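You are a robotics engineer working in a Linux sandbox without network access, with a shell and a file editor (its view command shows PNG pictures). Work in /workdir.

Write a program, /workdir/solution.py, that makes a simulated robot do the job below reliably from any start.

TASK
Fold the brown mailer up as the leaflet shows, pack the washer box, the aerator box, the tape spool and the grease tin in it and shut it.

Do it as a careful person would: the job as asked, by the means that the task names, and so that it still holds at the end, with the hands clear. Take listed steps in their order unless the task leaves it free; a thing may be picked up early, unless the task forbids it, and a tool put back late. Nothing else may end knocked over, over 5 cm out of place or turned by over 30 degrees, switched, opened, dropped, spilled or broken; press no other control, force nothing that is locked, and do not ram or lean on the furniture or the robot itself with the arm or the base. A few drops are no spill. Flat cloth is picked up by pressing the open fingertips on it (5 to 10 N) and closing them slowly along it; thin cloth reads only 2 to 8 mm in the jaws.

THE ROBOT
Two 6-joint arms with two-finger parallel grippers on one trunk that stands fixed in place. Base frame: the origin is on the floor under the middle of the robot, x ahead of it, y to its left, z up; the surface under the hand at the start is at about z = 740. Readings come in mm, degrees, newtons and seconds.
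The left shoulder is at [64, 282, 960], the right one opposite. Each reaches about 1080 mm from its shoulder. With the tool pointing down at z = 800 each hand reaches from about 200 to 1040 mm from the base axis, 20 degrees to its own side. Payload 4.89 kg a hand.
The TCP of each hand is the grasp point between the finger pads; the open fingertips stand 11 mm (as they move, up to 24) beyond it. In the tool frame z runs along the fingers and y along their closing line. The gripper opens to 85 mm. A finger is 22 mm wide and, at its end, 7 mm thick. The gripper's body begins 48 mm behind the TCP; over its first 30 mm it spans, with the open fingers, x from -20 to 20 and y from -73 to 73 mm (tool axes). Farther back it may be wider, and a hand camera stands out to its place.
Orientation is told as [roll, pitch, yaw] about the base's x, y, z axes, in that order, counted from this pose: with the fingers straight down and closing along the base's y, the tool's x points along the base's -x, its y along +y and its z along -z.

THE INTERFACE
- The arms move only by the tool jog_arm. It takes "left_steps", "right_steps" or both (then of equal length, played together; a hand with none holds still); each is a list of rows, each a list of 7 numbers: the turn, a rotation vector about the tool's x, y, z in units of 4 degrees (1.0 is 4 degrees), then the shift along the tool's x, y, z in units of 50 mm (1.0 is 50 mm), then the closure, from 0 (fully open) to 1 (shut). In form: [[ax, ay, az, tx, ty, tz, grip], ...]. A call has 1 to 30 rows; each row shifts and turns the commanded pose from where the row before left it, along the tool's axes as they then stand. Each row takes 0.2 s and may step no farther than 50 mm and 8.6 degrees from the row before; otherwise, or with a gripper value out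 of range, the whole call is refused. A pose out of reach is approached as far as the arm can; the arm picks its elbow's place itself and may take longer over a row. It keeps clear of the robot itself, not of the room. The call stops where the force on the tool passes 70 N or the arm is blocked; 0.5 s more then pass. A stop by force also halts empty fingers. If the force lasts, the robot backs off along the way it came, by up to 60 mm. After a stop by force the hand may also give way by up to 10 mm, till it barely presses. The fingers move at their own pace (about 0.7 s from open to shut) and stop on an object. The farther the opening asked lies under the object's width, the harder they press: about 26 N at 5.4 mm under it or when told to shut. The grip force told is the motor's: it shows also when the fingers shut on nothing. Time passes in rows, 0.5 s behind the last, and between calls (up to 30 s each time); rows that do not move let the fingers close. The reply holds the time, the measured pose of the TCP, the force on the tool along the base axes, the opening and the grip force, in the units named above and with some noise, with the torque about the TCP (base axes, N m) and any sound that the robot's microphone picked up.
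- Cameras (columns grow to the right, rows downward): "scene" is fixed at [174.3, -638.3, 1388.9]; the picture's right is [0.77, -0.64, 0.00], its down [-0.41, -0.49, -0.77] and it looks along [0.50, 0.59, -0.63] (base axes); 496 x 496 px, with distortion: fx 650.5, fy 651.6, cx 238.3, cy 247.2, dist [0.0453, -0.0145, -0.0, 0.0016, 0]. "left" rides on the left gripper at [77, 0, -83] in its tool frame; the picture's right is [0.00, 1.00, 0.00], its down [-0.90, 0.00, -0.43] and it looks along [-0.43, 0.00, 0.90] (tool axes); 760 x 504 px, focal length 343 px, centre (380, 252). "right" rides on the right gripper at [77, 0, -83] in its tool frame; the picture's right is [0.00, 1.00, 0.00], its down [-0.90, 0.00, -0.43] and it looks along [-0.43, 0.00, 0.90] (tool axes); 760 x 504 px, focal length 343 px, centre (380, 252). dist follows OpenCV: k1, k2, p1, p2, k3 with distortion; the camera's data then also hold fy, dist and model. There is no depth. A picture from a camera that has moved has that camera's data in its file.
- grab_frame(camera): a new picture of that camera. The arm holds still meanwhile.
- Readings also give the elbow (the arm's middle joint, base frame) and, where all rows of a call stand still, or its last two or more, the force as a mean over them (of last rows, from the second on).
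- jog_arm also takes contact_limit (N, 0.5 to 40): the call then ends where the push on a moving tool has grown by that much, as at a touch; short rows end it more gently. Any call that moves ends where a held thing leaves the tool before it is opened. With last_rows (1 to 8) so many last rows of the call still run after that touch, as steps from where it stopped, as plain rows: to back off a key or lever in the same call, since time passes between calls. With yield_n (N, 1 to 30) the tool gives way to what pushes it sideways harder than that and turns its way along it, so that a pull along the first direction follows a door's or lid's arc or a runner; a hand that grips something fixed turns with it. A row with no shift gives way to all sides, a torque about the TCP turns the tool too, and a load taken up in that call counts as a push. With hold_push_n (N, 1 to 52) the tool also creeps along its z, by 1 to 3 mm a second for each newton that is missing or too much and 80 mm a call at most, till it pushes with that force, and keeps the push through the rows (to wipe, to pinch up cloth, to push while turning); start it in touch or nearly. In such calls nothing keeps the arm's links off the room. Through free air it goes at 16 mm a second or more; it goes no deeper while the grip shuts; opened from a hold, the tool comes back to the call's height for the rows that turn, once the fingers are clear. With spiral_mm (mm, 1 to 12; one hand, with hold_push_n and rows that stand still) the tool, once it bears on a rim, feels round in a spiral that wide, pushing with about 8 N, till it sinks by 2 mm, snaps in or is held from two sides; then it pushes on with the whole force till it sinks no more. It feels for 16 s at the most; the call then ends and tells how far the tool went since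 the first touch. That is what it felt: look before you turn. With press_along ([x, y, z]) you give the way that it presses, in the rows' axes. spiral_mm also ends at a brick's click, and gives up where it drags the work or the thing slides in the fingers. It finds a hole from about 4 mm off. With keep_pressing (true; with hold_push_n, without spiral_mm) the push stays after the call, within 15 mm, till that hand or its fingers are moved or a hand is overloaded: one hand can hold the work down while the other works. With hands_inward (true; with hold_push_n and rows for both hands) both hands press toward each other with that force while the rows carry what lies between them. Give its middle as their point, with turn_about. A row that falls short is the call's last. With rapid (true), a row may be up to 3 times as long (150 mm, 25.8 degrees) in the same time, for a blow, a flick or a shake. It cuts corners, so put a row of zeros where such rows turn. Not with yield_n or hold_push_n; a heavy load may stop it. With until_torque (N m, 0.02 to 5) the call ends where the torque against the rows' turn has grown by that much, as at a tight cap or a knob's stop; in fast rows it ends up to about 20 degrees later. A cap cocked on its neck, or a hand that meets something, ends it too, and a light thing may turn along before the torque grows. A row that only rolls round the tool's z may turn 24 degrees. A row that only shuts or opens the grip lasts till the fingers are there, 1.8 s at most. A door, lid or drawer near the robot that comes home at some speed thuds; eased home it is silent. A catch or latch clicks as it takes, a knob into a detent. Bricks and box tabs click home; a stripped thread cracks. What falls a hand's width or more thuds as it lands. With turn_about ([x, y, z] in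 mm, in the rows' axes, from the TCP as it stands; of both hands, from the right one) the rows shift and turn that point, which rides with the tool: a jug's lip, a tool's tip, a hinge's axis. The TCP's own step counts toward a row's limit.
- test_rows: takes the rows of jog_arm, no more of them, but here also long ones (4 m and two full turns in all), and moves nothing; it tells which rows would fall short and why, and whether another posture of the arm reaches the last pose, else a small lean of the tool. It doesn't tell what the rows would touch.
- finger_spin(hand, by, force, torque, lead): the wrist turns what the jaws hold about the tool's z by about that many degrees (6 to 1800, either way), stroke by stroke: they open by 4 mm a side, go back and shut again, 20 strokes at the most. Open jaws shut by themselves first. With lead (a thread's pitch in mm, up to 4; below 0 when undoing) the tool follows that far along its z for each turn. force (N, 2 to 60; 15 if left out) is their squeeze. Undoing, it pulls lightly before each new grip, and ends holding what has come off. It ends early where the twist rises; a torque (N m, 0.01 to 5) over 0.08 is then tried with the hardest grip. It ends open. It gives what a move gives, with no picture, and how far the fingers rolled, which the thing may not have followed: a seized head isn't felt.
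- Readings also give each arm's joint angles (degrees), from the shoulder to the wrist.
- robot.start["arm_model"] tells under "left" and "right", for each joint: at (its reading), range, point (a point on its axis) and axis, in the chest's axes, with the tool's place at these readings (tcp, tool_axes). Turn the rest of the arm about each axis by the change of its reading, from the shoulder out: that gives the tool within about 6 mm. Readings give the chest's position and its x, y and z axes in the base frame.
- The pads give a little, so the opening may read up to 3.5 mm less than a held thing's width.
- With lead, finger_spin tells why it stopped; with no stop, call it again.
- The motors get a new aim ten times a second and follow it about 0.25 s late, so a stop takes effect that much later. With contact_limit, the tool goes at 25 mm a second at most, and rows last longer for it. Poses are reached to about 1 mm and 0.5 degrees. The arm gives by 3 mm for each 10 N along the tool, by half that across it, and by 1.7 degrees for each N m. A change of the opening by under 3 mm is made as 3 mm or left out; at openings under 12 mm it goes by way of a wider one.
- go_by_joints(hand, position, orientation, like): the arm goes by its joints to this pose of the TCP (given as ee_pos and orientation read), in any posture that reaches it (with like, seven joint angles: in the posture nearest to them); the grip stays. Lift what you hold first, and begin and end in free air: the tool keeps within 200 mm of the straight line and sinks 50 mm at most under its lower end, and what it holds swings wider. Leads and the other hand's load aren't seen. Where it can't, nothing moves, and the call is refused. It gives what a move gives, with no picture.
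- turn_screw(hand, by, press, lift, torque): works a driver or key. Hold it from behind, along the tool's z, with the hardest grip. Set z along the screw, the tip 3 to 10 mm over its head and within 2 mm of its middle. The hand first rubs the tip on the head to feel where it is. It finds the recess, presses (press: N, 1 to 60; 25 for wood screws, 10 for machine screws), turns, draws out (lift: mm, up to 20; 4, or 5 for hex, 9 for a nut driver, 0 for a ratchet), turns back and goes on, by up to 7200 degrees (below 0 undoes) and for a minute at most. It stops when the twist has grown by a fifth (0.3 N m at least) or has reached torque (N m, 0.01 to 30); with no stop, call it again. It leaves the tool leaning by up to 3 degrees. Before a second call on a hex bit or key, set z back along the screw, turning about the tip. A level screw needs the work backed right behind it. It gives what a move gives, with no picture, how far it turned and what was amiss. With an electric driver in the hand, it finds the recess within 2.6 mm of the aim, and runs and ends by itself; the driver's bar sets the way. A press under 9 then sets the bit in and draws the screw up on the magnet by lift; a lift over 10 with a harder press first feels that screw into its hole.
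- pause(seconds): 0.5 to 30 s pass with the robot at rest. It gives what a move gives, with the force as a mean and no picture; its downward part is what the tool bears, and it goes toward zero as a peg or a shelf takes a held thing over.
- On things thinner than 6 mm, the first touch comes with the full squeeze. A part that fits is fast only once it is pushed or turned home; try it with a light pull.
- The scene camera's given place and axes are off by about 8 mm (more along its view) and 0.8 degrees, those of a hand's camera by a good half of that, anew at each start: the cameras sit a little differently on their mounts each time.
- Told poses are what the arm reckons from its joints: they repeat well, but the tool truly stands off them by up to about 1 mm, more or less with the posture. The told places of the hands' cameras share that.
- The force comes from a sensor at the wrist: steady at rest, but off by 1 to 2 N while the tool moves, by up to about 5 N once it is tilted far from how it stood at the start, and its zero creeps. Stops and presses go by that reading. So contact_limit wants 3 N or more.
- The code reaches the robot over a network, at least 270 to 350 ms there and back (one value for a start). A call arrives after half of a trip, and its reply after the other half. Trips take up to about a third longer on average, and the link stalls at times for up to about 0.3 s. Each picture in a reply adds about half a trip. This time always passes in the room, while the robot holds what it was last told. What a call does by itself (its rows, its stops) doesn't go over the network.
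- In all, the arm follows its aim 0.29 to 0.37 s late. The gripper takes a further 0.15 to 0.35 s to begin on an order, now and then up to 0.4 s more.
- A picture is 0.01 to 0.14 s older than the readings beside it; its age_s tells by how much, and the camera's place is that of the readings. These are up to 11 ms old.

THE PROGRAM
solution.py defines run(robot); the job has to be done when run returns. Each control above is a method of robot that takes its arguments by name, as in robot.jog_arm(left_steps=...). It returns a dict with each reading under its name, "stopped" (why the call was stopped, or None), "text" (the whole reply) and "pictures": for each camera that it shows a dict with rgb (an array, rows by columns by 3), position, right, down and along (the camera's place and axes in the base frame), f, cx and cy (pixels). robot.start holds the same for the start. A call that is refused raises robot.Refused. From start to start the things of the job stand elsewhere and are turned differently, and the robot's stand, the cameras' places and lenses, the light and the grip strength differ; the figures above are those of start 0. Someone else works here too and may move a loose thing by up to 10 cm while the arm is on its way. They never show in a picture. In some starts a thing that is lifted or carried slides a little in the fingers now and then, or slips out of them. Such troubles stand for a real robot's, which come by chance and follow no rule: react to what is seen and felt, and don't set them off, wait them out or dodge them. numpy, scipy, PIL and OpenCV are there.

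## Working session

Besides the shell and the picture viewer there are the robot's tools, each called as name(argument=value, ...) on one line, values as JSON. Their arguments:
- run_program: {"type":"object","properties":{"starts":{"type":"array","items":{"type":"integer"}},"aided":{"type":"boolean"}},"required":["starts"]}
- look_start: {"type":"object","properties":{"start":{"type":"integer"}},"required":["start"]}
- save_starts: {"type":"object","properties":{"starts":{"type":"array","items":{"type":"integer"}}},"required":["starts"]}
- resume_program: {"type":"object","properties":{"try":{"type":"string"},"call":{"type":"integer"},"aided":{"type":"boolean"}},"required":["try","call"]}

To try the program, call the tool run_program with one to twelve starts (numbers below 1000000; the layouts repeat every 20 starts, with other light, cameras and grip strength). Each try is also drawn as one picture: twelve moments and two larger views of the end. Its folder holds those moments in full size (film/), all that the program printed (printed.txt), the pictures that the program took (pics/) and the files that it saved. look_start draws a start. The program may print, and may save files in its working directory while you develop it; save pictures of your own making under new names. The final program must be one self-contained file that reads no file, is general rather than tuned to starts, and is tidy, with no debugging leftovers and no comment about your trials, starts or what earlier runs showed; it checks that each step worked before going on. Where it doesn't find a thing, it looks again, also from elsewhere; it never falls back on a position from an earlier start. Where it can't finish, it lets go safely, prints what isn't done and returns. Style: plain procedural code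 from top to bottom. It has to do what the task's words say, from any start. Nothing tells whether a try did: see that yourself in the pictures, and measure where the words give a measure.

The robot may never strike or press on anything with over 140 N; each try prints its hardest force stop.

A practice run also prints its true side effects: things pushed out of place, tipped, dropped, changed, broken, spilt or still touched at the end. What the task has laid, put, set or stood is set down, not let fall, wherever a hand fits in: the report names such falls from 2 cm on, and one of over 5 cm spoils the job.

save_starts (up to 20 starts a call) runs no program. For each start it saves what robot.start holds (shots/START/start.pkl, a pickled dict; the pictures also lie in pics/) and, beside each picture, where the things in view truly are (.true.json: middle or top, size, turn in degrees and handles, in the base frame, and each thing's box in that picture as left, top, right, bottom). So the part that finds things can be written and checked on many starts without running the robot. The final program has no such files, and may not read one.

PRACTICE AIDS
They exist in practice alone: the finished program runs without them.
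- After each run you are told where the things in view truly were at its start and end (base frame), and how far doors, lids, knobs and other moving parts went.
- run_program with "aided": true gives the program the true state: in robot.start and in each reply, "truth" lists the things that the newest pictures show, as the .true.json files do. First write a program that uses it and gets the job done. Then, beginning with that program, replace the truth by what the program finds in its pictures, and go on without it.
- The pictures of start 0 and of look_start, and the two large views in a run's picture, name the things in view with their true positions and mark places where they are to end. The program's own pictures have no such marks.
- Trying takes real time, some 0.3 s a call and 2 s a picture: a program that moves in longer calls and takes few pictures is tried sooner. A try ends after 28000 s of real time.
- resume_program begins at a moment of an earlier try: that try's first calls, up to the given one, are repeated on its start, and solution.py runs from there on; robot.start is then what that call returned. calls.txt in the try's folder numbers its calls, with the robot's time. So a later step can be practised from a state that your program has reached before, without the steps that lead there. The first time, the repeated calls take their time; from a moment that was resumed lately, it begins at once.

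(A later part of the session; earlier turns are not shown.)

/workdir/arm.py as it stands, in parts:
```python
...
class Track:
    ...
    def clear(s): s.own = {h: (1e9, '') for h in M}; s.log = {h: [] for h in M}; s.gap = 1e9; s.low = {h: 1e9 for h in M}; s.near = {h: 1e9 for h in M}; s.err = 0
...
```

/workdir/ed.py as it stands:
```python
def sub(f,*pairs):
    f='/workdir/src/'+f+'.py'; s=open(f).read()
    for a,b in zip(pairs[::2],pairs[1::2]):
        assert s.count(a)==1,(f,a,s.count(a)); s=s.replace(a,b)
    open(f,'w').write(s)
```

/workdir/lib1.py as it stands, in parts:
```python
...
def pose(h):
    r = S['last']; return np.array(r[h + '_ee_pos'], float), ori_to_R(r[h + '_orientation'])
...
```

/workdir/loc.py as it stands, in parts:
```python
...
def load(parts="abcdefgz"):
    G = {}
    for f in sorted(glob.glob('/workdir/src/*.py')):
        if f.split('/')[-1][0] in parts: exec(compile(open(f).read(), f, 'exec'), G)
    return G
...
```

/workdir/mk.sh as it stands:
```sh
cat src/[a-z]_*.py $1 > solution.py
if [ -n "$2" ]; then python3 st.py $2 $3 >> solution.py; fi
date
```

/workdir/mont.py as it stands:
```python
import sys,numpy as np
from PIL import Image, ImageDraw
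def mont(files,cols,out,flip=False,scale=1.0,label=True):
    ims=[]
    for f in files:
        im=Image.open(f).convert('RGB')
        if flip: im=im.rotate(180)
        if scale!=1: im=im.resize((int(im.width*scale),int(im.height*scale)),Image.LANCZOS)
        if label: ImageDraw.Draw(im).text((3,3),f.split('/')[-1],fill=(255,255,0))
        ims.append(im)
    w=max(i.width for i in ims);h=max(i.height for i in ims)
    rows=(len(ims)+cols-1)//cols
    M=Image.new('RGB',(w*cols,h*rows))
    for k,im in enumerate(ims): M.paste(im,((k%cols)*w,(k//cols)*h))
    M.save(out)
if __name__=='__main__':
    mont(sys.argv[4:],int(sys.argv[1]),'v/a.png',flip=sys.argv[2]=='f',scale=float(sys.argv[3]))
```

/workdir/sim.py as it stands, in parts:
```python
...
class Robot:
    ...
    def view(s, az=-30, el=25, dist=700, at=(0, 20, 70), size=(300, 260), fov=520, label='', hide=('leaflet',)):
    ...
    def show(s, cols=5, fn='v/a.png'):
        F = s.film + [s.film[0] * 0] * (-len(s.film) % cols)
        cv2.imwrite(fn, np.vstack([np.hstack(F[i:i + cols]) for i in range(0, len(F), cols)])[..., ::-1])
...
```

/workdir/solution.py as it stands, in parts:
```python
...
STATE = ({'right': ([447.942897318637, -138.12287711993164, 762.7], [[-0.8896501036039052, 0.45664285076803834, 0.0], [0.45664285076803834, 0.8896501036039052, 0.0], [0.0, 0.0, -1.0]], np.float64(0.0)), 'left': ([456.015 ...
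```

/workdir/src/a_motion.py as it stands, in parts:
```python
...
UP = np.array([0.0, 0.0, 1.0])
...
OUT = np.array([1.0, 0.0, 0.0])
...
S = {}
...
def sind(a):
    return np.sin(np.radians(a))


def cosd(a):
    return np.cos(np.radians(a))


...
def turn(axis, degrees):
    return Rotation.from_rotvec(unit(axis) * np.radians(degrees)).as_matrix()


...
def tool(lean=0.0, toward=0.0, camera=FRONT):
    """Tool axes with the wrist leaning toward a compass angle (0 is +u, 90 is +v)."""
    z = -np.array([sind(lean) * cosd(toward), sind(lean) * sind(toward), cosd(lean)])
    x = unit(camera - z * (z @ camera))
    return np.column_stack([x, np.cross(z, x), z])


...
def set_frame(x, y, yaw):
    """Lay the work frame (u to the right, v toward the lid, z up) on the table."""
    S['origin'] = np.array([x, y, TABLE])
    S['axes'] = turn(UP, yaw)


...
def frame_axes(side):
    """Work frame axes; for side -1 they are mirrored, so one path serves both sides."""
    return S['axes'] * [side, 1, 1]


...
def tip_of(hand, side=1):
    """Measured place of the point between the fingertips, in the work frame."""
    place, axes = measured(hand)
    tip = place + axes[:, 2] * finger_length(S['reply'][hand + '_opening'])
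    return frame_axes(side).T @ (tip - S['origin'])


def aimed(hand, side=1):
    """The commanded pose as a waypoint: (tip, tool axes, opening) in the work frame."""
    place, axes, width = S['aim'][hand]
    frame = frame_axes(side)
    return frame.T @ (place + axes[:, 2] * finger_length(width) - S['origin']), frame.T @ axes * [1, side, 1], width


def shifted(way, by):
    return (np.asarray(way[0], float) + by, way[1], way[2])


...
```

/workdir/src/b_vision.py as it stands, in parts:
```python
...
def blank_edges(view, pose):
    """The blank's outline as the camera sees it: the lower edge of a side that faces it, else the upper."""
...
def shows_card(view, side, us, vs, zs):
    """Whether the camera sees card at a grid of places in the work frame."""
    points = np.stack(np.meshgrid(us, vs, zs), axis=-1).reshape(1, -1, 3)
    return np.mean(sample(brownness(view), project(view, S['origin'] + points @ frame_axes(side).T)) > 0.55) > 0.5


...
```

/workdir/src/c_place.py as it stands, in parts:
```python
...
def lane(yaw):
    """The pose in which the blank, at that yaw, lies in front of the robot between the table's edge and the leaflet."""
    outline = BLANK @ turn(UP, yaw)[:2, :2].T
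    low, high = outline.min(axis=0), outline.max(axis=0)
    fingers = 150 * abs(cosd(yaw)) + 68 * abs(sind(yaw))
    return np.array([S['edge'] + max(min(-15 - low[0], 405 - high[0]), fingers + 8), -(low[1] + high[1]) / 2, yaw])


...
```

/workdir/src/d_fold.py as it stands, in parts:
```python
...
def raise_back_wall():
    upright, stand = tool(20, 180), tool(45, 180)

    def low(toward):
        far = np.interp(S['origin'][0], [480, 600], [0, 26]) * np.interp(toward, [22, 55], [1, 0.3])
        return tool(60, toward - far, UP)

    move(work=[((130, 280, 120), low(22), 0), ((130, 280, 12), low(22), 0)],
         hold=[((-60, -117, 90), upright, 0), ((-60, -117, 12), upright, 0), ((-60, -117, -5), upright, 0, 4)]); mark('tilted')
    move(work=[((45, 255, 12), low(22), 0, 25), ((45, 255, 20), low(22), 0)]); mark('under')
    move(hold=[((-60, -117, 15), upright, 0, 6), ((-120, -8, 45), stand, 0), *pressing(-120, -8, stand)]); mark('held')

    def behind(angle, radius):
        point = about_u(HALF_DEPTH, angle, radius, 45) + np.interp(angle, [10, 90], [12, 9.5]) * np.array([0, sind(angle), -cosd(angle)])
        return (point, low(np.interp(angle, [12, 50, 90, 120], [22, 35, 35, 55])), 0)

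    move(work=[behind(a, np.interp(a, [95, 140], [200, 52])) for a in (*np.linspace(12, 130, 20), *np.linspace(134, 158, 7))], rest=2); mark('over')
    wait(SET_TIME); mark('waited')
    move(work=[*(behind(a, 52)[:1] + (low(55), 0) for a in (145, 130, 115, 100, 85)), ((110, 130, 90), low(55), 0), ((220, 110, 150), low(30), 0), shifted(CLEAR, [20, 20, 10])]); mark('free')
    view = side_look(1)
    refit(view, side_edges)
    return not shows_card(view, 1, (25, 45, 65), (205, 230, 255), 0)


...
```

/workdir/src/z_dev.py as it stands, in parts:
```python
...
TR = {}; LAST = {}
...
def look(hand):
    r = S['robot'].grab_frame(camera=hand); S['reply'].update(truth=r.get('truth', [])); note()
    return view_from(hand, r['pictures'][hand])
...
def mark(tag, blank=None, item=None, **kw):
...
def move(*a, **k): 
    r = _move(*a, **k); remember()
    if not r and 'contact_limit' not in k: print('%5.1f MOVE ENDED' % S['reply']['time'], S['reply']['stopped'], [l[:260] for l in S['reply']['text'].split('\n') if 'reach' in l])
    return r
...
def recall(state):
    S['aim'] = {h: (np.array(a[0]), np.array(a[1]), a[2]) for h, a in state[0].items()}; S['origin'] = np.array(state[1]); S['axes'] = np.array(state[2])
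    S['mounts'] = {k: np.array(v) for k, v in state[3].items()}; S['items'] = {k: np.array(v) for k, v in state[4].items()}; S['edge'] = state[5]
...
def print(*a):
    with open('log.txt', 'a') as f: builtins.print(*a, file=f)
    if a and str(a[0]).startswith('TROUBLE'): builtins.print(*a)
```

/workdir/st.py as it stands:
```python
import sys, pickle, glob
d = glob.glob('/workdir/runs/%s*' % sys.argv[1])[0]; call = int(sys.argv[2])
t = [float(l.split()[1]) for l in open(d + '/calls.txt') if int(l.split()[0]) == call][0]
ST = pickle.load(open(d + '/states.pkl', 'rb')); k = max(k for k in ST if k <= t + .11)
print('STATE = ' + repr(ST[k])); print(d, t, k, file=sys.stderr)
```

```bash
cd /workdir && cat > r8.py <<'EOF'
def main():
    recall(STATE)
    R0, L0 = aimed('right'), aimed('left')
    c0 = (R0[0] + L0[0]) / 2; y0 = -117.2
    def at(w, pose):
        T = turn(UP, pose[2] - y0)
        return (np.array([pose[0], pose[1], -1.5]) + T @ (w[0] - c0), T @ w[1], 0)
    def tell(y):
        r = S['reply']; F = [np.round(r[h + '_ft_force']).tolist() for h in ('right', 'left')]
        look('left'); t = TR['brown mailer']
        tips = [tip_of(h).round(1).tolist() for h in ('right', 'left')]
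        print('%s blank %s %s tips %s F %s' % (y, t['centre'], t['yaw'], tips, F)); return np.abs(F).max()
    p0 = np.array([*c0[:2], y0])
    for k in np.arange(.3, 1.1, .1):
        p = p0 + (lane(y0) - p0) * k
        ok = move(work=[at(R0, p)], hold=[at(L0, p)], rest=2)
        if tell((ok, p.round())) > 22 or not ok: break
    move(work=[shifted(aimed('right'), 60 * UP)], hold=[shifted(aimed('left'), 60 * UP)])
    move(work=[((320, -200, 60), tool(camera=-OUT), 85), ((320, -200, 35), tool(camera=-OUT), 85)], rest=2); look('right')
EOF
sh mk.sh r8.py 029_start46 95
```

```text
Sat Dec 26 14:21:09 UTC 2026/workdir/runs/029_start46 188.1 188.1
```

resume_program(try="029_start46", call=95, aided=true)

```text
start 46: the program ran to its end; ended at 211 s after 19 calls; force stops 0; side effects: none; picture: runs/034_start46/film.png
truly, at the start (base frame, mm): brown mailer middle [542.0, 30.0, 741.0], turned 125.0 degrees; washer box middle [525.0, 336.0, 749.0], turned 104.0 degrees; brown mailer inside top [539.0, 27.0, 743.0], turned 125.0 degrees; aerator box middle [424.0, -351.0, 749.0], turned -123.0 degrees; tape spool middle [399.0, 278.0, 748.0], turned -19.0 degrees; grease tin middle [591.0, -258.0, 748.0], turned -134.0 degrees; brown mailer left inner wall middle [650.0, -126.0, 741.0], turned to 0.0 degrees (shut 90.0, open 0.0); brown mailer right front ear middle [550.0, 170.0, 741.0], turned to -0.0 degrees (shut 90.0, open 0.0); brown mailer left wall top middle [630.0, -97.0, 741.0], turned to 0.0 degrees (shut 90.0, open 0.0); brown mailer front wall middle [614.0, 80.0, 741.0], turned to 0.0 degrees (shut 90.0, open 0.0); brown mailer left outer wall middle [610.0, -69.0, 741.0], turned to -0.0 degrees (shut 90.0, open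 0.0); brown mailer left back ear middle [534.0, -110.0, 741.0], turned to 0.0 degrees (shut 90.0, open 0.0); mailer leaflet middle [910.0, 10.0, 873.0], turned -89.0 degrees; brown mailer left lid wing middle [456.0, -152.0, 741.0], turned to 0.0 degrees (shut 90.0, open 0.0); brown mailer right outer wall middle [473.0, 128.0, 741.0], turned to -0.0 degrees (shut 90.0, open 0.0); brown mailer right wall top middle [454.0, 157.0, 741.0], turned to 0.0 degrees (shut 90.0, open 0.0)
truly, at the end (base frame, mm): brown mailer middle [464.0, 2.0, 742.0], turned -119.0 degrees; washer box middle [595.0, 410.0, 749.0], turned 90.0 degrees; brown mailer inside top [468.0, 0.0, 743.0], turned -119.0 degrees; tape spool middle [492.0, 410.0, 748.0], turned -19.0 degrees; brown mailer right inner wall middle [373.0, -164.0, 742.0], turned to 0.0 degrees (shut 90.0, open 0.0); brown mailer left front ear middle [441.0, 140.0, 742.0], turned to 0.0 degrees (shut 90.0, open 0.0); brown mailer right wall top middle [390.0, -134.0, 742.0], turned to 0.0 degrees (shut 90.0, open 0.0); brown mailer left wall top middle [538.0, 138.0, 742.0], turned to 0.0 degrees (shut 90.0, open 0.0); brown mailer left outer wall middle [522.0, 107.0, 741.0], turned to -0.0 degrees (shut 90.0, open 0.0); brown mailer left inner wall middle [555.0, 168.0, 742.0], turned to 0.0 degrees (shut 90.0, open 0.0); brown mailer right outer wall middle [407.0, -103.0, 742.0], turned to 0.0 degrees (shut 90.0, open 0.0); brown mailer right front ear middle [335.0, -53.0, 742.0], turned to 0.0 degrees (shut 90.0, open 0.0); brown mailer front wall middle [387.0, 44.0, 742.0], turned to 0.0 degrees (shut 90.0, open 0.0); brown mailer left back ear middle [593.0, 57.0, 742.0], turned to 0.1 degrees (shut 90.0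, open 0.0); brown mailer right back ear middle [487.0, -136.0, 742.0], turned to 0.0 degrees (shut 90.0, open 0.0); brown mailer back wall middle [541.0, -40.0, 741.0], turned to -0.0 degrees (shut 90.0, open 0.0)
truly, parts that move: brown mailer left inner wall turns from 90 (shut) to 0 (open) degrees: 0 at the start, 0 to 0 on the way, 0 at the end; brown mailer right front ear turns from 90 (shut) to 0 (open) degrees: -0 at the start, -0 to -0 on the way, 0 at the end; brown mailer left wall top turns from 90 (shut) to 0 (open) degrees: 0 at the start, 0 to 0 on the way, 0 at the end; brown mailer front wall turns from 90 (shut) to 0 (open) degrees: 0 at the start, 0 to 0 on the way, 0 at the end; brown mailer left outer wall turns from 90 (shut) to 0 (open) degrees: -0 at the start, -0 to -0 on the way, -0 at the end; brown mailer left back ear turns from 90 (shut) to 0 (open) degrees: 0 at the start, 0 to 0.1 on the way, 0.1 at the end; brown mailer left lid wing turns from 90 (shut) to 0 (open) degrees: 0 at the start, 0 to 0 on the way, 0 at the end; brown mailer right outer wall turns from 90 (shut) to 0 (open) degrees: -0 at the start, -0 to -0 on the way, 0 at the end
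```

```bash
cd /workdir && cat runs/034_start46/log.txt; cp $(ls runs/034_start46/pics/*right.png | tail -1) v/a.png
```

```text
(True, array([ 457.,   17., -117.])) blank [455.0, 19.0, 742.0] -118.0 tips [[452.5, -144.6, 0.1], [461.3, 178.1, 0.2]] F [[-4.0, 2.0, 6.0], [-0.0, 1.0, 3.0]]
(True, array([ 458.,   14., -117.])) blank [456.0, 17.0, 742.0] -118.0 tips [[453.8, -146.6, 0.2], [463.1, 176.2, 0.1]] F [[-2.0, 3.0, 6.0], [-2.0, 1.0, 4.0]]
(True, array([ 460.,   12., -117.])) blank [457.0, 15.0, 742.0] -118.0 tips [[455.7, -149.1, 0.1], [464.3, 173.9, 0.0]] F [[-2.0, 2.0, 5.0], [-1.0, 1.0, 4.0]]
(True, array([ 461.,    9., -117.])) blank [458.0, 13.0, 742.0] -118.0 tips [[457.1, -151.3, 0.0], [465.7, 171.7, 0.2]] F [[-2.0, 3.0, 6.0], [-1.0, 2.0, 4.0]]
(True, array([ 463.,    7., -117.])) blank [460.0, 10.0, 742.0] -119.0 tips [[458.8, -154.2, 0.1], [467.9, 169.2, -0.1]] F [[-3.0, 3.0, 6.0], [-2.0, 1.0, 5.0]]
(True, array([ 464.,    5., -117.])) blank [461.0, 8.0, 742.0] -119.0 tips [[460.5, -156.4, 0.2], [468.8, 167.1, 0.3]] F [[-2.0, 3.0, 6.0], [-1.0, 1.0, 4.0]]
(True, array([ 466.,    2., -117.])) blank [462.0, 5.0, 742.0] -119.0 tips [[461.6, -158.6, 0.1], [470.8, 164.1, 0.2]] F [[-2.0, 3.0, 6.0], [-1.0, 1.0, 4.0]]
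(True, array([ 468.,   -0., -117.])) blank [464.0, 2.0, 742.0] -119.0 tips [[463.5, -161.3, 0.0], [472.3, 161.6, 0.1]] F [[-2.0, 3.0, 6.0], [-1.0, 0.0, 3.0]]
```

View /workdir/v/a.png

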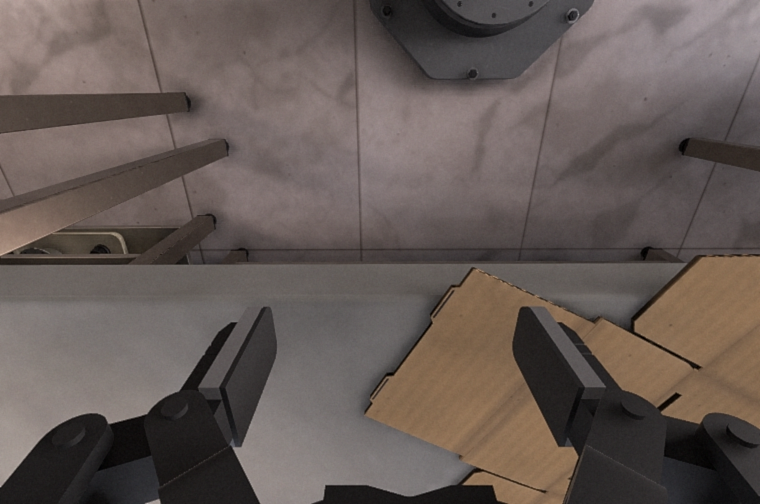

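```bash
cd /workdir && cat kin.py kin2.py; sed -n 1,80p arm.py; cat runs/029_start42/calls.txt | tail -12
```

```text
import sys, numpy as np, loc, arm, pickle
from scipy.spatial.transform import Rotation as Rot
class Fake:
    def __init__(s):
        s.start=pickle.load(open('/workdir/shots/0/start.pkl','rb')); s.T=arm.Track(); s.t=0
        s.cmd={h:[np.array(s.start[h+'_ee_pos'],float),Rot.from_euler('xyz',s.start[h+'_orientation'],degrees=True).as_matrix()*[-1,1,-1],85] for h in ('left','right')}
    def reply(s):
        r=dict(stopped=None,text='heard: click',time=s.t)
        for h,(p,R,w) in s.cmd.items(): r.update({h+'_ee_pos':p,h+'_orientation':Rot.from_matrix(R*[-1,1,-1]).as_euler('xyz',degrees=True),h+'_opening':max(w,2.9),h+'_ft_force':[0,0,0]})
        return r
    def jog_arm(s,left_steps=None,right_steps=None,**k):
        st={h:v for h,v in (('left',left_steps),('right',right_steps)) if v}
        for i in range(len(next(iter(st.values())))):
            for h,v in st.items():
                p,R,w=s.cmd[h]; r=np.array(v[i]); assert np.linalg.norm(r[3:6])<=1.0001 and np.linalg.norm(r[:3])*4<=8.6,(h,r)
                s.cmd[h]=[p+R@r[3:6]*50,R@Rot.from_rotvec(r[:3]*4,degrees=True).as_matrix(),85*(1-r[6])]
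            s.T.step(s.cmd); s.t+=.2
        s.t+=1.1; return s.reply()
    def pause(s,seconds): s.t+=seconds; return s.reply()
def setup():
    G=loc.load('abcdefg'); r=Fake(); G['begin'](r); G['HOLD']=8; G['BW_TOP']=158
    def mark(tag,**k):
        o=r.T.report()
        if o: print('   ',sys._getframe(1).f_code.co_name,tag,o)
    G['mark']=mark; return G,r
if __name__=='__main__':
  for xe,x in ((330,500),(430,520),(530,600)):
    print('xe',xe); G,r=setup(); G['look_with_both'].__globals__['look']=lambda h:None
    G['look_with_both'](xe+100,0,140,280); G['mark']('look')
    G['set_frame'](xe+69,0,-90)
    G['raise_back_wall'](); G['raise_front_wall']()
    c=G['carry_box']; G['carry_box']=lambda s,_:c(s,x)
    G['fold_sides'](); G['leave_front_wall'](-1,90); G['move'](-1,work=[G['CLEAR']]); G['shut_box'](); print(r.t)
from kin import *
import warnings; warnings.simplefilter('ignore')
for xe in (330,430,530):
    print('xe',xe); G,r=setup(); S=G['S']; S['edge']=xe
    G['look']=lambda h:G['mark']('look'); G['refit']=lambda *a:0; G['shows_card']=lambda *a:False; G['in_box']=lambda *a:True; G['note_item']=lambda *a:True
    G['holding']=lambda *a:True; ro=G['roll_side_wall']; G['roll_side_wall']=lambda s:ro(s)*0+9
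    S['items']={n:np.array(p) for n,p in zip(G['ITEMS'],((600,410,90),(600,-410,90),(700,410,0),(700,-410,0)))}
    G['look_with_both'](xe+100,0,140,280)
    G['set_frame'](xe+69,0,-90)
    G['fold_box'](); G['pack_box'](); G['shut_box'](); print(r.t)
import numpy as np, pickle
from scipy.spatial.transform import Rotation as Rot
M = pickle.load(open('/workdir/shots/0/start.pkl', 'rb'))['arm_model']; J = [0, 1, 3, 4, 5, 6]
def rv(a, t):
    K = np.array([[0, -a[2], a[1]], [a[2], 0, -a[0]], [-a[1], a[0], 0]]); return np.eye(3) + np.sin(t) * K + (1 - np.cos(t)) * K @ K
def fk(h, q):
    m = M[h]; R = np.eye(3); t = np.array([0, 0, 960.]); pts = []; ax = []
    for k, j in enumerate(J):
        p = np.array(m['point'][j]); a = np.array(m['axis'][j]); a = a / np.linalg.norm(a)
        pts.append(R @ p + t); ax.append(R @ a); Q = rv(a, np.radians(q[k] - m['at'][j])); t = t + R @ (p - Q @ p); R = R @ Q
    return R @ m['tcp'] + t, R @ np.array(m['tool_axes']).T, np.array(pts), np.array(ax)
def ik(h, q, p, R):
    q = np.array(q, float)
    for _ in range(12):
        p0, R0, pts, ax = fk(h, q); e = np.r_[p - p0, 300 * Rot.from_matrix(R @ R0.T).as_rotvec()]
        if np.abs(e).max() < .5: break
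        Jm = np.vstack([np.cross(ax, p0 - pts).T, 300 * ax.T]); dq = np.linalg.solve(Jm.T @ Jm + 25 * np.eye(6), Jm.T @ e)
        q += np.degrees(dq * min(1, .3 / np.abs(dq).max()))
    return q, np.abs(e).max()
def caps(h, q):
    p, R, P, A = fk(h, q); w = p - R[:, 2] * 242; n = A[1] * np.sign(A[1] @ (P[1] - P[0]))
    e = P[2] + n * ((P[1] - P[2]) @ n)
    return [(P[1], e, 58), (e, P[2], 58), (P[2], P[3], 42), (P[3] - n * 45, P[4], 42), (P[4] + (P[4] - w) * .45, w, 42), (w - R[:, 2] * 45, p - R[:, 2] * 90, 42)]
def gap(a, b):
    t = np.linspace(0, 1, 12)[:, None]
    return min(np.linalg.norm((p + (q - p) * t)[:, None] - (r + (s - r) * t)[None], axis=2).min() - x - y for p, q, x in a for r, s, y in b)
class Track:
    def __init__(s): s.q = {h: np.array(M[h]['at'])[J] for h in M}; s.clear()
    def clear(s): s.own = {h: (1e9, '') for h in M}; s.log = {h: [] for h in M}; s.gap = 1e9; s.low = {h: 1e9 for h in M}; s.near = {h: 1e9 for h in M}; s.err = 0
    def step(s, cmd):
        C = {}
        for h in M:
            s.q[h], e = ik(h, s.q[h], cmd[h][0], cmd[h][1]); s.err = max(s.err, e); s.log[h].append(s.q[h]); C[h] = caps(h, s.q[h])
            s.low[h] = min(s.low[h], min(min(p[2], q[2]) - r for p, q, r in C[h][2:5]) - 740)
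            d = pairs(h, s.q[h]); s.own[h] = min(s.own[h], min((d[k] - v, k) for k, v in THR.items()))
            s.near[h] = min(s.near[h], min(min(p[0], q[0]) - r for p, q, r in C[h][3:]))
        s.gap = min(s.gap, gap(C['left'], C['right']))
    def report(s):
        o = ('gap %.0f' % s.gap if s.gap < 60 else '') + (' err %.0f' % s.err if s.err > 1 else '')
        for h in M:
            L = np.array(s.log[h])
            if len(L) > 1: o += ''.join(' %s:%s' % (h[0], t) for bad, t in ((L[:, 2].max() > 153, 'elbow %.0f' % L[:, 2].max()), (L[:, 3].max() > 255 or L[:, 3].min() < -50, 'J4 %.0f..%.0f' % (L[:, 3].min(), L[:, 3].max())), (L[:, 4].min() < 20 or L[:, 4].max() > 155, 'J5 %.0f..%.0f' % (L[:, 4].min(), L[:, 4].max())), (np.abs(L[:, 5]).max() > 155, 'J6 %.0f' % np.abs(L[:, 5]).max()), (np.abs(np.diff(L, axis=0)).max() > 20, 'step %.0f' % np.abs(np.diff(L, axis=0)).max()), (s.low[h] < 40, 'low %.0f' % s.low[h]), (s.own[h][0] < 25, 'own %.0f %s' % s.own[h])) if bad)
        s.clear(); return o
def pairs(h, q):
    p, R, P, A = fk(h, q); w = p - R[:, 2] * 242; n = A[1] * np.sign(A[1] @ (P[1] - P[0]))
    e = P[2] + n * ((P[1] - P[2]) @ n); t = np.linspace(0, 1, 14)[:, None]
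    seg = lambda a, b: a + (b - a) * t
    mov = {'fore': seg(P[2] + (P[3] - P[2]) * .5, P[3]), 'w1': seg(P[3] - n * 10, P[4]), 'w2': seg(P[4] + (P[4] - w) * .1, w), 'w3': seg(w - R[:, 2] * 10, p - R[:, 2] * 90), 'cam': seg(p + R @ [60, 0, -100], p + R @ [84, 0, -75])}
    fix = {'ped': seg(P[0] - [0, 0, 200], P[0] + [0, 0, 10]), 'sho': seg(P[0], P[1]), 'upper': seg(P[1], e)}
    out = {}
    for a, X in mov.items():
        for b, Y in fix.items():
            if (a, b) != ('fore', 'upper'): out[a + '-' + b] = np.linalg.norm(X[:, None] - Y[None], axis=2).min()
        out[a + '-beam'] = np.hypot(np.maximum(X[:, 0] - 150, 0), np.maximum(X[:, 2] - 798, 0)).min()
    return out
THR = {'w1-ped': 152, 'w2-sho': 149, 'fore-sho': 156, 'cam-upper': 94, 'w1-beam': 74, 'w2-beam': 70, 'w3-beam': 65, 'cam-beam': 30, 'w2-ped': 160}
90 174.0 s jog_arm
91 176.5 s jog_arm
92 176.8 s grab_frame
93 177.3 s grab_frame
94 182.2 s jog_arm
95 184.1 s jog_arm
96 187.3 s jog_arm
97 194.1 s jog_arm
98 203.0 s pause
99 208.9 s jog_arm
100 212.9 s jog_arm
101 213.2 s grab_frame
```

```bash
cd /workdir && cat loc.py t1.py; cat vis6.py; python3 mont.py 2 n 1 runs/029_start46/pics/167_right.png runs/029_start42/pics/128_right.png
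```

```text
import sys, glob, sim, numpy as np
def load(parts="abcdefgz"):
    G = {}
    for f in sorted(glob.glob('/workdir/src/*.py')):
        if f.split('/')[-1][0] in parts: exec(compile(open(f).read(), f, 'exec'), G)
    return G
def start(xe=365, state=None, **kw):
    G = load(); r = sim.Robot(pose=(xe + 81.5, 0, -90), xe=xe, **kw)
    if state: r.restore('v/%s.pkl' % state)
    G['begin'](r)
    if state:
        for h in r.cmd: G['S']['aim'][h] = tuple(r.cmd[h])
    G['true_frame'](); return G, r
def erected(xe=305, x0=500, items={}, off=(0, 0, 0), **kw):
    G = load(); r = sim.Robot(pose=(x0 + off[1], -off[0], -90 + off[2]), xe=xe, items=items, **kw); r.x0 = x0
    for k, n in enumerate(r.names):
        if 'wall' in n or 'ear' in n: r.d.qpos[r.qi[k]] = np.pi / 2; r.rest[k] = 88 if 'ear' in n else 90; r.peak[k] = 140
    r.locked = {'left', 'right'}; r.wait(.5); r.start = r.reply(); r.touch = {}
    G['begin'](r); G['set_frame'](x0, 0, -90); G['note'](); return G, r
import loc, sys, numpy as np
G, r = loc.start(305); S = G['S']; G['VIEW'].update(az=-50, at=(0, 60, 60), dist=900)
G['move'](work=[((147, 70, 70), G['tool'](), 0)], hold=[((-147, 70, 70), G['tool'](), 0)]); r.arms.clear()
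G['raise_back_wall'](); G['raise_front_wall'](); r.save('v/fw.pkl')
r.show(6)
import numpy as np, json, glob, tools, loc
G=loc.load('ab'); S=G['S']
for d in sorted(glob.glob('runs/027_*')):
    fs=sorted(glob.glob(d+'/pics/*t.png'))[2:]
    V=[G['view_from'](f.split('_')[-1][:-4],tools.load(f)) for f in fs]
    S['mounts']=dict(left=np.zeros(6),right=np.zeros(6))
    q,sh=G['fit_card'](V,G['blank_edges'],G['spot_blank'](V[:4]),(16,10,6,3),True)
    print(d,G['table_edge'](V,q),G['table_edge'](V[:4],q),G['table_edge'](V[4:],q),[round(min([9]+[r[0] for r in (G['spot_item'](v,n) for v in V) if r]),1) for n in G['ITEMS']])
```

View /workdir/v/a.png

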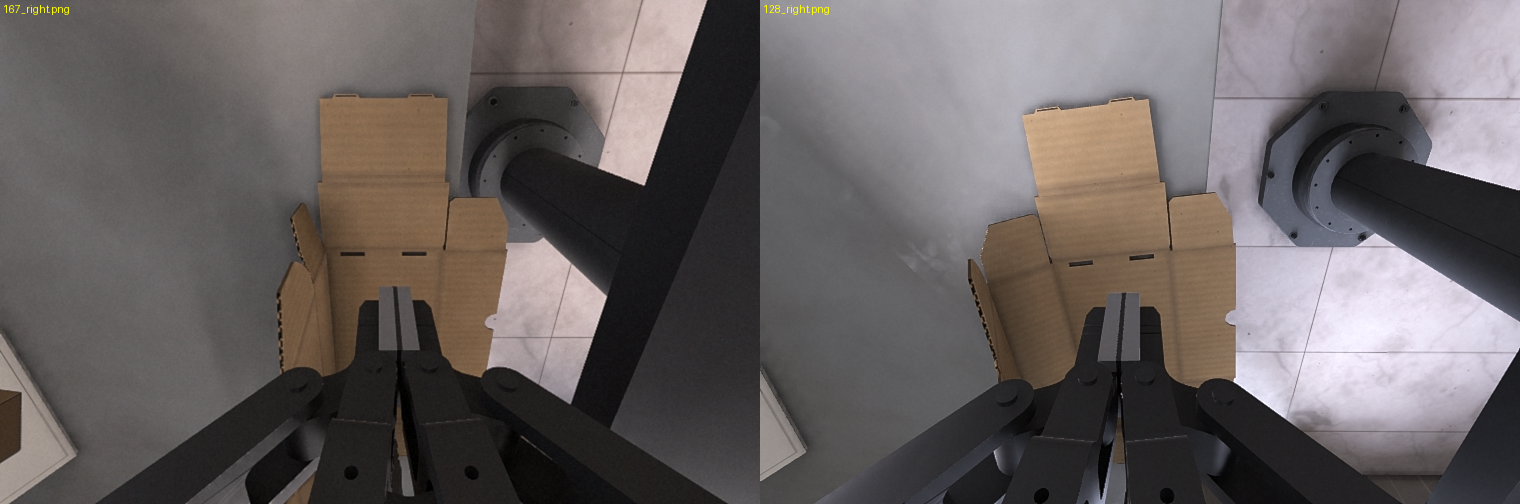

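```bash
cd /workdir && python3 - <<'EOF'
from ed import sub
sub('b_vision', '''    """The outline of the side walls, while they still lie flat."""
    edges = blank_edges(view, pose)
    return edges[np.all((np.abs(edges[..., 0]) > 137) & (np.abs(edges[..., 1]) < 59), axis=1)]''',
'''    """The outline of the side wall that lies flat under the camera."""
    edges = blank_edges(view, pose)
    side = np.sign((view['place'][:2] - pose[:2]) @ [cosd(pose[2]), sind(pose[2])])
    return edges[np.all((side * edges[..., 0] > 137) & (np.abs(edges[..., 1]) < 59), axis=1)]''')
EOF
cat > vis7.py <<'EOF'
import numpy as np, json, glob, tools, loc, pickle
G=loc.load('abc'); S=G['S']; G['mark']=lambda *a,**k: print(a,k)
for d,f in (('029_start46','167_right'),('029_start42','128_right')):
    ST=pickle.load(open('runs/%s/states.pkl'%d,'rb')); st=ST[max(ST)]
    S['origin'],S['axes']=np.array(st[1]),np.array(st[2]); S['mounts']={k:np.array(v) for k,v in st[3].items()}
    v=G['view_from']('right',tools.load('runs/%s/pics/%s.png'%(d,f))); print(G['frame_pose']())
    G['refit'](v,G['side_edges']); print(G['shows_card'](v,1,(112,120,128),(92,100),0))
EOF
python3 vis7.py
cat > t1.py <<'EOF'
import loc, sys, numpy as np
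G = loc.load(); import sim
xe=530; r = sim.Robot(pose=(xe + 67.5, 0, -90), xe=xe); G['begin'](r); G['true_frame']()
import builtins; G['print']=builtins.print
S = G['S']; G['VIEW'].update(az=-50, at=(0, 60, 60), dist=900)
G['side_look']=lambda s:None; G['refit']=lambda *a:0; G['shows_card']=lambda *a:False; G['SET_TIME']=1
mv=G['move']
def move(side=1,work=(),**k):
    if len(work)>20:
        for i in range(0,len(work),3): mv(side,work=work[i:i+3]); G['mark']('k%d'%i)
        return True
    return mv(side,work=work,**k)
G['move']=move
mv(work=[((147, 70, 70), G['tool'](), 0)], hold=[((-147, 70, 70), G['tool'](), 0)]); r.arms.clear()
G['raise_back_wall']()
r.show(6)
EOF
python3 t1.py
```

```text
[400.36402433  -0.43223248 -90.24652863]
('refit 1.00 by [-2.6  0.3  0.4]',) {'blank': array([ 3.97791115e+02, -1.04343850e-01, -8.98414424e+01])}
False
[597.2338105   -0.67292023 -89.55528341]
('refit 1.00 by [8.7 2.8 6.4]',) {'blank': array([605.90681319,   2.13859013, -83.1799    ])}
True
  6.1 tilted   BW=-2 FW=-5 | -0 -2 y0.1 t9  // L:pad1-FW 2 // 
  8.0 under    rF[0 1 -2]e0  | -4 -4 y1.3 t9  // L:pad1-FW 3, R:coupler-1-RLW 2, R:follower-1-TF 1 // 
 11.1 held     lF[-2 0 18]e7 rF[1 0 -2]e0 BW=5 FW=0 LBE=3 LOW=3 L=4 | -6 -4 y2.6 t3  // L:pad1-FW 2, L:pad1-LOW 10, R:coupler-1-RLW 1, R:follower-1-TF 1, R:pad-1-TF 1 // 
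 12.6 k0       lF[-2 0 18]e7 rF[0 0 -3]e0 BW=13 LBE=5 LOW=6 L=12 TF=2 | -6 -4 y2.6 t6  // L:pad1-LOW 10, R:pad-1-TF 2 // 
 14.1 k3       lF[-2 0 18]e7 rF[1 1 -3]e0 BW=28 LBE=1 LOW=3 L=21 | -5 -4 y2.6 t3  // L:pad1-LOW 10, R:pad-1-TF 2 // 
 15.6 k6       lF[-1 0 18]e7 rF[2 1 -3]e1 BW=49 LBE=-2 L=18 | -5 -4 y2.6 t3  // L:pad1-LOW 10, R:follower-1-TF 2, R:pad-1-TF 1 // 
 17.1 k9       lF[-1 0 18]e7 rF[1 1 -2]e0 BW=68 LBE=-4 | -5 -4 y2.6 t3  // L:pad1-LOW 10, R:follower-1-TF 2 // 
 18.6 k12      lF[-1 0 18]e7 BW=87 LBE=0 LOW=2 | -5 -4 y2.6 t2  // L:pad1-LOW 10, R:follower-1-TF 2, R:pad-1-TF 0 // 
 20.1 k15      lF[-1 -0 18]e7 BW=109 LLW=-3 LOW=0 L=14 TF=0 | -5 -4 y2.6 t0  // L:coupler-1-LLW 1, L:pad1-LOW 11, R:follower-1-TF 1, R:pad-1-lid 3, R:pad-1-TF 1 // 
 21.6 k18      lF[-1 0 18]e7 BW=131 LLW=0 L=7 | -5 -4 y2.6 t0  // L:coupler-1-LLW 2, L:pad1-LOW 11, R:pad-1-lid 4 // 
 23.1 k21      lF[-1 -0 18]e7 rF[0 2 5]e2 BW=142 LBE=-3 RBE=-3 | -5 -4 y2.5 t0  // L:follower-1-LBE 1, L:pad1-LOW 10, R:pad-1-BW 8, R:pad-1-lid 3 // 
 24.6 k24      lF[-1 -2 18]e7 rF[1 9 21]e8 BW=147 LBE=-12 RBE=-6 | -5 -5 y2.5 t0  // L:follower-1-LBE 5, L:pad1-LOW 12, R:pad-1-BW 24 // 
 24.6 over     lF[-1 -2 18]e7 rF[1 9 21]e8  | -5 -5 y2.5 t0  //  // 
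 26.0 waited   lF[-2 -4 19]e7 rF[0 5 23]e8  | -5 -5 y2.4 t0  // L:follower-1-LBE 6, L:pad1-LOW 12, R:pad-1-BW 24 // 
 31.5 free     lF[-1 -1 18]e7 BW=119 LBE=0 LLW=3 L=9 RBE=0 | -5 -4 y2.5 t0  // L:coupler-1-LLW 2, L:follower-1-LBE 4, L:pad1-LOW 13, R:pad-1-BW 21 // 
```

```bash
cd /workdir && python3 - <<'EOF'
from ed import sub
sub('d_fold', '''    def low(toward):
        far = np.interp(S['origin'][0], [480, 600], [0, 26]) * np.interp(toward, [22, 55], [1, 0.3])
        return tool(60, toward - far, UP)
''','''    def low(toward):
        return tool(60, toward - np.interp(S['origin'][0], [550, 600], [0, 7]) * np.interp(toward, [22, 35], [1, 0]), UP)
''', "((130, 280, 120), low(22), 0), ((130, 280, 12), low(22), 0)", "((120, 268, 120), low(22), 0), ((120, 268, 12), low(22), 0)",
"((45, 255, 12), low(22), 0, 25), ((45, 255, 20), low(22), 0)", "((45, 252, 12), low(22), 0, 25), ((45, 252, 20), low(22), 0)",
"[200, 52]", "[197, 52]", "np.linspace(134, 158, 7)", "np.linspace(134, 155, 7)",
"shows_card(view, 1, (25, 45, 65), (205, 230, 255), 0)", "shows_card(view, 1, (112, 120, 128), (92, 100), 0)")
s=open('arm.py').read()
s=s.replace("(L[:, 2].max() > 153, 'elbow %.0f' % L[:, 2].max()),","(L[:, 2].max() > 153, 'elbow %.0f' % L[:, 2].max()), (L[:, 2].min() < 48, 'stretched %.0f' % L[:, 2].min()),")
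open('arm.py','w').write(s)
EOF
sed -i 's/G\[.set_frame.\](xe+69/G["set_frame"](xe+67.5/' kin2.py; python3 kin2.py
```

```text
xe 330
    raise_front_wall ready  r:own 18 w3-beam
    take_front_wall astride gap 58
    take_front_wall pinched 2.9 gap 58
    leave_front_wall left gap 58
    take_front_wall astride gap 58
    take_front_wall pinched 2.9 gap 58
    leave_front_wall left gap 58
    take_front_wall astride gap 58
    take_front_wall pinched 2.9 gap 58
    leave_front_wall left gap 58
    fold_wing free  r:step 30
    fold_wing free  l:step 25
    shut_box rim  l:low 32
    unsteady_box left  l:low 32
    shut_lid ready  l:low 32
    shut_lid 30  l:low 32
    shut_lid 42  l:low 32
    shut_lid 58  l:low 32
    shut_lid 66  l:low 32
    shut_lid 67  l:low 32
    shut_lid home  l:low 39
614.7000000000048
xe 430
    take_front_wall astride gap 58
    take_front_wall pinched 2.9 gap 58
    leave_front_wall left gap 58
    take_front_wall astride gap 58
    take_front_wall pinched 2.9 gap 58
    leave_front_wall left gap 58
    take_front_wall astride gap 58
    take_front_wall pinched 2.9 gap 58
    leave_front_wall left gap 58
    fold_wing free  r:step 30
    fold_wing free  l:step 25
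    shut_box rim  l:low 32
    unsteady_box left  l:low 32
    shut_lid ready  l:low 32
    shut_lid 30  l:low 32
    shut_lid 42  l:low 32
    shut_lid 58  l:low 32
    shut_lid 66  l:low 32
    shut_lid 67  l:low 32
    shut_lid home  l:low 39
613.1000000000048
xe 530
    raise_back_wall tilted  r:stretched 36
    raise_back_wall under  r:stretched 39
    raise_back_wall held  r:stretched 42
    raise_back_wall over  r:stretched 19
    raise_back_wall free  r:stretched 16
    take_front_wall astride gap 58
    take_front_wall pinched 2.9 gap 58
    leave_front_wall left gap 58
    take_front_wall astride gap 58
    take_front_wall pinched 2.9 gap 58
    leave_front_wall left gap 58
    nudge_back_wall nudged  r:stretched 47
    take_front_wall astride gap 58
    take_front_wall pinched 2.9 gap 58
    leave_front_wall left gap 58
    fold_wing free  r:step 27
    crease_tuck astride  l:stretched 27
    fold_wing ready  l:stretched 46
    fold_wing free  l:step 23
    shut_box rim  l:low 32
    unsteady_box left  l:low 32
    shut_lid ready  l:low 32 r:stretched 48
    shut_lid 30  l:low 32
    shut_lid 42  l:low 32
    shut_lid 58  l:low 32
    shut_lid 66  l:low 32
    shut_lid 67  l:low 32
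    shut_lid home  l:low 39
613.7000000000048
```

```bash
cd /workdir && cat > t7.py <<'EOF'
import loc, arm, numpy as np
G=loc.load('abcd'); S=G['S']; tool=G['tool']; UP=G['UP']; sind,cosd=G['sind'],G['cosd']
def J3(tip,axes,w=0,side=1):
    F=G['frame_axes'](side); R=F@axes*[1,side,1]; p=S['origin']+F@tip-R[:,2]*G['finger_length'](w); h=G['HAND'][side]
    q=np.array(arm.M[h]['at'])[arm.J]
    p0,R0,_,_=arm.fk(h,q)
    for k in np.linspace(0.1,1,10):
        from scipy.spatial.transform import Rotation as Rot
        q,e=arm.ik(h,q,p0+(p-p0)*k,Rot.from_rotvec(Rot.from_matrix(R@R0.T).as_rotvec()*k).as_matrix()@R0)
    return q[2] if e<1 else 0
if __name__=='__main__':
  for x in (597.5,577.5,547.5):
    G['set_frame'](x,0,-90); print(x)
    for a,r in ((3,197),(12,197),(25,197),(40,197),(50,197),(60,197),(75,197),(90,197),(105,165),(120,116)):
        tip=G['about_u'](56.5,a,r,45)+np.interp(a,[10,90],[12,9.5])*np.array([0,sind(a),-cosd(a)])
        print(a,[(t,int(J3(tip,tool(60,t,UP)))) for t in (15,22,28,35,45,55)])
    print('free',[int(J3(np.array(p),tool(60,t,UP))) for p,t in (((110,130,90),55),((110,110,90),40),((220,110,150),30),((220,90,150),20))])
EOF
python3 t7.py; grep -n "reach" runs/0*/log.txt runs/0*/printed.txt | cut -c1-330 | head
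```

```text
597.5
3 [(15, 41), (22, 25), (28, 0), (35, 0), (45, 0), (55, 0)]
12 [(15, 43), (22, 27), (28, 0), (35, 0), (45, 0), (55, 0)]
25 [(15, 47), (22, 33), (28, 11), (35, 0), (45, 0), (55, 0)]
40 [(15, 54), (22, 42), (28, 28), (35, 0), (45, 0), (55, 0)]
50 [(15, 60), (22, 49), (28, 37), (35, 18), (45, 0), (55, 0)]
60 [(15, 66), (22, 56), (28, 46), (35, 33), (45, 0), (55, 0)]
75 [(15, 76), (22, 67), (28, 59), (35, 49), (45, 31), (55, 0)]
90 [(15, 86), (22, 79), (28, 72), (35, 63), (45, 50), (55, 35)]
105 [(15, 96), (22, 89), (28, 83), (35, 75), (45, 64), (55, 53)]
120 [(15, 101), (22, 94), (28, 88), (35, 81), (45, 71), (55, 60)]
free [15, 52, 62, 78]
577.5
3 [(15, 49), (22, 35), (28, 18), (35, 0), (45, 0), (55, 0)]
12 [(15, 50), (22, 37), (28, 20), (35, 0), (45, 0), (55, 0)]
25 [(15, 53), (22, 41), (28, 27), (35, 0), (45, 0), (55, 0)]
40 [(15, 60), (22, 49), (28, 38), (35, 19), (45, 0), (55, 0)]
50 [(15, 65), (22, 55), (28, 45), (35, 31), (45, 0), (55, 0)]
60 [(15, 71), (22, 62), (28, 53), (35, 41), (45, 17), (55, 0)]
75 [(15, 81), (22, 72), (28, 65), (35, 55), (45, 40), (55, 18)]
90 [(15, 90), (22, 83), (28, 76), (35, 68), (45, 56), (55, 42)]
105 [(15, 100), (22, 93), (28, 87), (35, 80), (45, 69), (55, 58)]
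120 [(15, 104), (22, 98), (28, 92), (35, 85), (45, 75), (55, 65)]
free [29, 58, 67, 82]
547.5
3 [(15, 58), (22, 47), (28, 36), (35, 15), (45, 0), (55, 0)]
12 [(15, 59), (22, 48), (28, 37), (35, 18), (45, 0), (55, 0)]
25 [(15, 62), (22, 52), (28, 41), (35, 25), (45, 0), (55, 0)]
40 [(15, 68), (22, 58), (28, 49), (35, 36), (45, 0), (55, 0)]
50 [(15, 73), (22, 64), (28, 55), (35, 44), (45, 22), (55, 0)]
60 [(15, 78), (22, 69), (28, 61), (35, 51), (45, 35), (55, -2)]
75 [(15, 87), (22, 79), (28, 72), (35, 63), (45, 50), (55, 35)]
90 [(15, 96), (22, 89), (28, 82), (35, 75), (45, 64), (55, 52)]
105 [(15, 105), (22, 98), (28, 92), (35, 86), (45, 76), (55, 66)]
120 [(15, 110), (22, 103), (28, 98), (35, 91), (45, 82), (55, 73)]
free [43, 66, 75, 88]
runs/004_start14/printed.txt:47:{'stopped': None, 'text': 'right hand would fall short: row 1, 2 (row 1: the arm would meet the other arm; short by 35.0 mm and 0.0 degrees; no clear posture reaches the last pose from here)', 'right hand would fall short': 'row 1, 2 (row 1: the arm would meet the other arm; short by 35.0 mm and 0
runs/015_start14/printed.txt:16: 79.6 ready    lF[-1 -5 22]e8 rF[-0 1 0]e30 BW=77 FW=79 | -0 -1 y0.0 t0 NOTE right hand out of reach, approached as far as the arm can: row 6 (row 6: the arm would meet the robot's body; short by 29.0 mm and 0.0 degrees)
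runs/016_start14/printed.txt:2:32,-10 -94 right hand would fall short: row 5, 6 (row 5: the arm would meet the robot's body; short by 15.0 mm and 0.0 degrees; no clear posture reaches the last pose from here; it does with the tool turned by [-15.0, 1.0, -1.0] degrees about the base axes)
runs/016_start14/printed.txt:3:32,-10 -140 right hand would fall short: row 4, 5, 6, 7 (row 4: the arm would meet the robot's body; short by 17.0 mm and 3.0 degrees; another posture of the arm reaches the last pose)
runs/016_start14/printed.txt:4:32,-10 -180 right hand would fall short: row 4, 5, 6, 7, 8 (row 4: the arm would meet the robot's body; short by 3.0 mm and 0.0 degrees; another posture of the arm reaches the last pose)
runs/016_start14/printed.txt:5:32,0 -94 every row is in reach
runs/016_start14/printed.txt:6:32,0 -140 right hand would fall short: row 5, 6, 7 (row 5: the arm would meet the robot's body; short by 28.0 mm and 0.0 degrees; no clear posture reaches the last pose from here; it does with the tool turned by [-15.0, 0.0, 0.0] degrees about the base axes)
runs/016_start14/printed.txt:7:32,0 -180 right hand would fall short: row 5, 6, 7, 8 (row 5: the arm would meet the robot's body; short by 23.0 mm and 3.0 degrees; another posture of the arm reaches the last pose)
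runs/016_start14/printed.txt:8:32,10 -94 every row is in reach
runs/016_start14/printed.txt:9:32,10 -140 every row is in reach
```

```bash
cd /workdir && python3 - <<'EOF'
from ed import sub
sub('d_fold', '''    def low(toward):
        return tool(60, toward - np.interp(S['origin'][0], [550, 600], [0, 7]) * np.interp(toward, [22, 35], [1, 0]), UP)
''','''    entry = np.interp(S['origin'][0], [550, 600], [22, 14])

    def low(toward):
        return tool(60, toward, UP)
''', "((120, 268, 120), low(22), 0), ((120, 268, 12), low(22), 0)", "((120, 262, 120), low(entry), 0), ((120, 262, 12), low(entry), 0)",
"((45, 252, 12), low(22), 0, 25), ((45, 252, 20), low(22), 0)", "((45, 252, 12), low(entry), 0, 25), ((45, 252, 20), low(entry), 0)",
"np.interp(angle, [12, 50, 90, 120], [22, 35, 35, 55])", "np.interp(angle, [20, 75, 90, 120], [entry, 35, 35, 55])",
"((110, 130, 90), low(55), 0), ((220, 110, 150), low(30), 0)", "((110, 120, 90), low(40), 0), ((220, 110, 150), low(25), 0)")
EOF
cat > r8.py <<'EOF'
def main():
    recall(STATE); set_frame(597.2, -0.7, -89.55)
    global move
    mv = move
    def rows_to(h, side, way):
        p, R, w = S['aim'][h]; F = frame_axes(side); R2 = F @ way[1] * [1, side, 1]; p2 = S['origin'] + F @ np.array(way[0]) - R2[:, 2] * 23.7
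        return [[*map(float, Rotation.from_matrix(R.T @ R2).as_rotvec(degrees=True) / 4), *map(float, R.T @ (p2 - p) / 50), 1.0]]
    for v in (250, 270, 290, 310):
        print(v, S['robot'].test_rows(right_steps=rows_to('right', 1, ((45, v, 20), tool(60, 15, UP))))['text'][:200])
    def move(side=1, work=(), **k):
        if len(work) > 20:
            for i in range(0, len(work), 3): mv(side, work=work[i:i + 3]); mark('k%d' % i)
            return True
        return mv(side, work=work, **k)
    print(raise_back_wall())
EOF
sh mk.sh r8.py 029_start42 93
```

```text
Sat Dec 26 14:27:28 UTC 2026/workdir/runs/029_start42 177.3 176.5
```

resume_program(try="029_start42", call=93, aided=true)

```text
start 42: the program ran to its end; ended at 220 s after 20 calls; force stops 0; side effects: parcel left side is still touched; picture: runs/035_start42/film.png
truly, at the start (base frame, mm): brown mailer middle [721.0, 132.0, 741.0], turned -14.0 degrees; washer box middle [584.0, 259.0, 749.0], turned 75.0 degrees; brown mailer inside top [722.0, 136.0, 743.0], turned -14.0 degrees; aerator box middle [617.0, -89.0, 749.0], turned -120.0 degrees; tape spool middle [929.0, 355.0, 748.0], turned 174.0 degrees; grease tin middle [664.0, -362.0, 748.0], turned -175.0 degrees; brown mailer left lid wing middle [665.0, 325.0, 741.0], turned to 0.0 degrees (shut 90.0, open 0.0); brown mailer tuck flap middle [783.0, 381.0, 741.0], turned to -0.0 degrees (shut 90.0, open 0.0); brown mailer left back ear middle [635.0, 242.0, 741.0], turned to 0.0 degrees (shut 90.0, open 0.0); brown mailer lid middle [763.0, 301.0, 741.0], turned to -0.0 degrees (shut 90.0, open 0.0); brown mailer left front ear middle [593.0, 74.0, 741.0], turned to -0.0 degrees (shut 90.0, open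 0.0); brown mailer front wall middle [700.0, 47.0, 741.0], turned to 0.0 degrees (shut 90.0, open 0.0); brown mailer back wall middle [742.0, 217.0, 741.0], turned to -0.0 degrees (shut 90.0, open 0.0); brown mailer left wall top middle [570.0, 169.0, 741.0], turned to -0.0 degrees (shut 90.0, open 0.0); brown mailer left inner wall middle [537.0, 177.0, 741.0], turned to -0.0 degrees (shut 90.0, open 0.0); brown mailer left outer wall middle [604.0, 161.0, 741.0], turned to -0.0 degrees (shut 90.0, open 0.0)
truly, at the end (base frame, mm): brown mailer middle [598.0, 0.0, 741.0], turned -89.0 degrees; washer box middle [681.0, 439.0, 749.0], turned 90.0 degrees; brown mailer inside top [602.0, 0.0, 743.0], turned -89.0 degrees; aerator box middle [711.0, -411.0, 749.0], turned -90.0 degrees; tape spool middle [606.0, 439.0, 748.0], turned 173.0 degrees; grease tin middle [607.0, -411.0, 748.0], turned -174.0 degrees; brown mailer left outer wall middle [595.0, 120.0, 741.0], turned to -0.1 degrees (shut 90.0, open 0.0); brown mailer left wall top middle [594.0, 155.0, 741.0], turned to 1.3 degrees (shut 90.0, open 0.0); brown mailer left inner wall middle [594.0, 189.0, 742.0], turned to 0.1 degrees (shut 90.0, open 0.0); brown mailer left back ear middle [658.0, 111.0, 771.0], turned to -13.0 degrees (shut 90.0, open 0.0); brown mailer left front ear middle [509.0, 108.0, 742.0], turned to 1.4 degrees (shut 90.0, open 0.0); brown mailer left lid wing middle [651.0, 102.0, 860.0], turned to 0.0 degrees (shut 90.0, open 0.0); brown mailer right lid wing middle [655.0, -99.0, 860.0], turned to 0.1 degrees (shut 90.0, open 0.0); brown mailer back wall middle [655.0, 2.0, 773.0], turned to 88.5 degrees (shut 90.0, open 0.0); brown mailer front wall middle [510.0, -2.0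, 741.0], turned to 0.0 degrees (shut 90.0, open 0.0); brown mailer tuck flap middle [647.0, 1.0, 942.0], turned to 1.3 degrees (shut 90.0, open 0.0)
truly, parts that move: brown mailer left lid wing turns from 90 (shut) to 0 (open) degrees: 0 at the start, 0 to 0 on the way, 0 at the end; brown mailer tuck flap turns from 90 (shut) to 0 (open) degrees: -0 at the start, -0 to 1.4 on the way, 1.3 at the end; brown mailer left back ear turns from 90 (shut) to 0 (open) degrees: 0 at the start, -29.5 to 5.9 on the way, -13 at the end; brown mailer lid turns from 90 (shut) to 0 (open) degrees: -0 at the start, -0 to 16.8 on the way, 4.9 at the end; brown mailer left front ear turns from 90 (shut) to 0 (open) degrees: -0 at the start, -0 to 7.1 on the way, 1.4 at the end; brown mailer front wall turns from 90 (shut) to 0 (open) degrees: 0 at the start, -3.4 to 0 on the way, 0 at the end; brown mailer back wall turns from 90 (shut) to 0 (open) degrees: -0 at the start, -0.5 to 148.7 on the way, 88.5 at the end; brown mailer left wall top turns from 90 (shut) to 0 (open) degrees: -0 at the start, -0 to 1.3 on the way, 1.3 at the end
```

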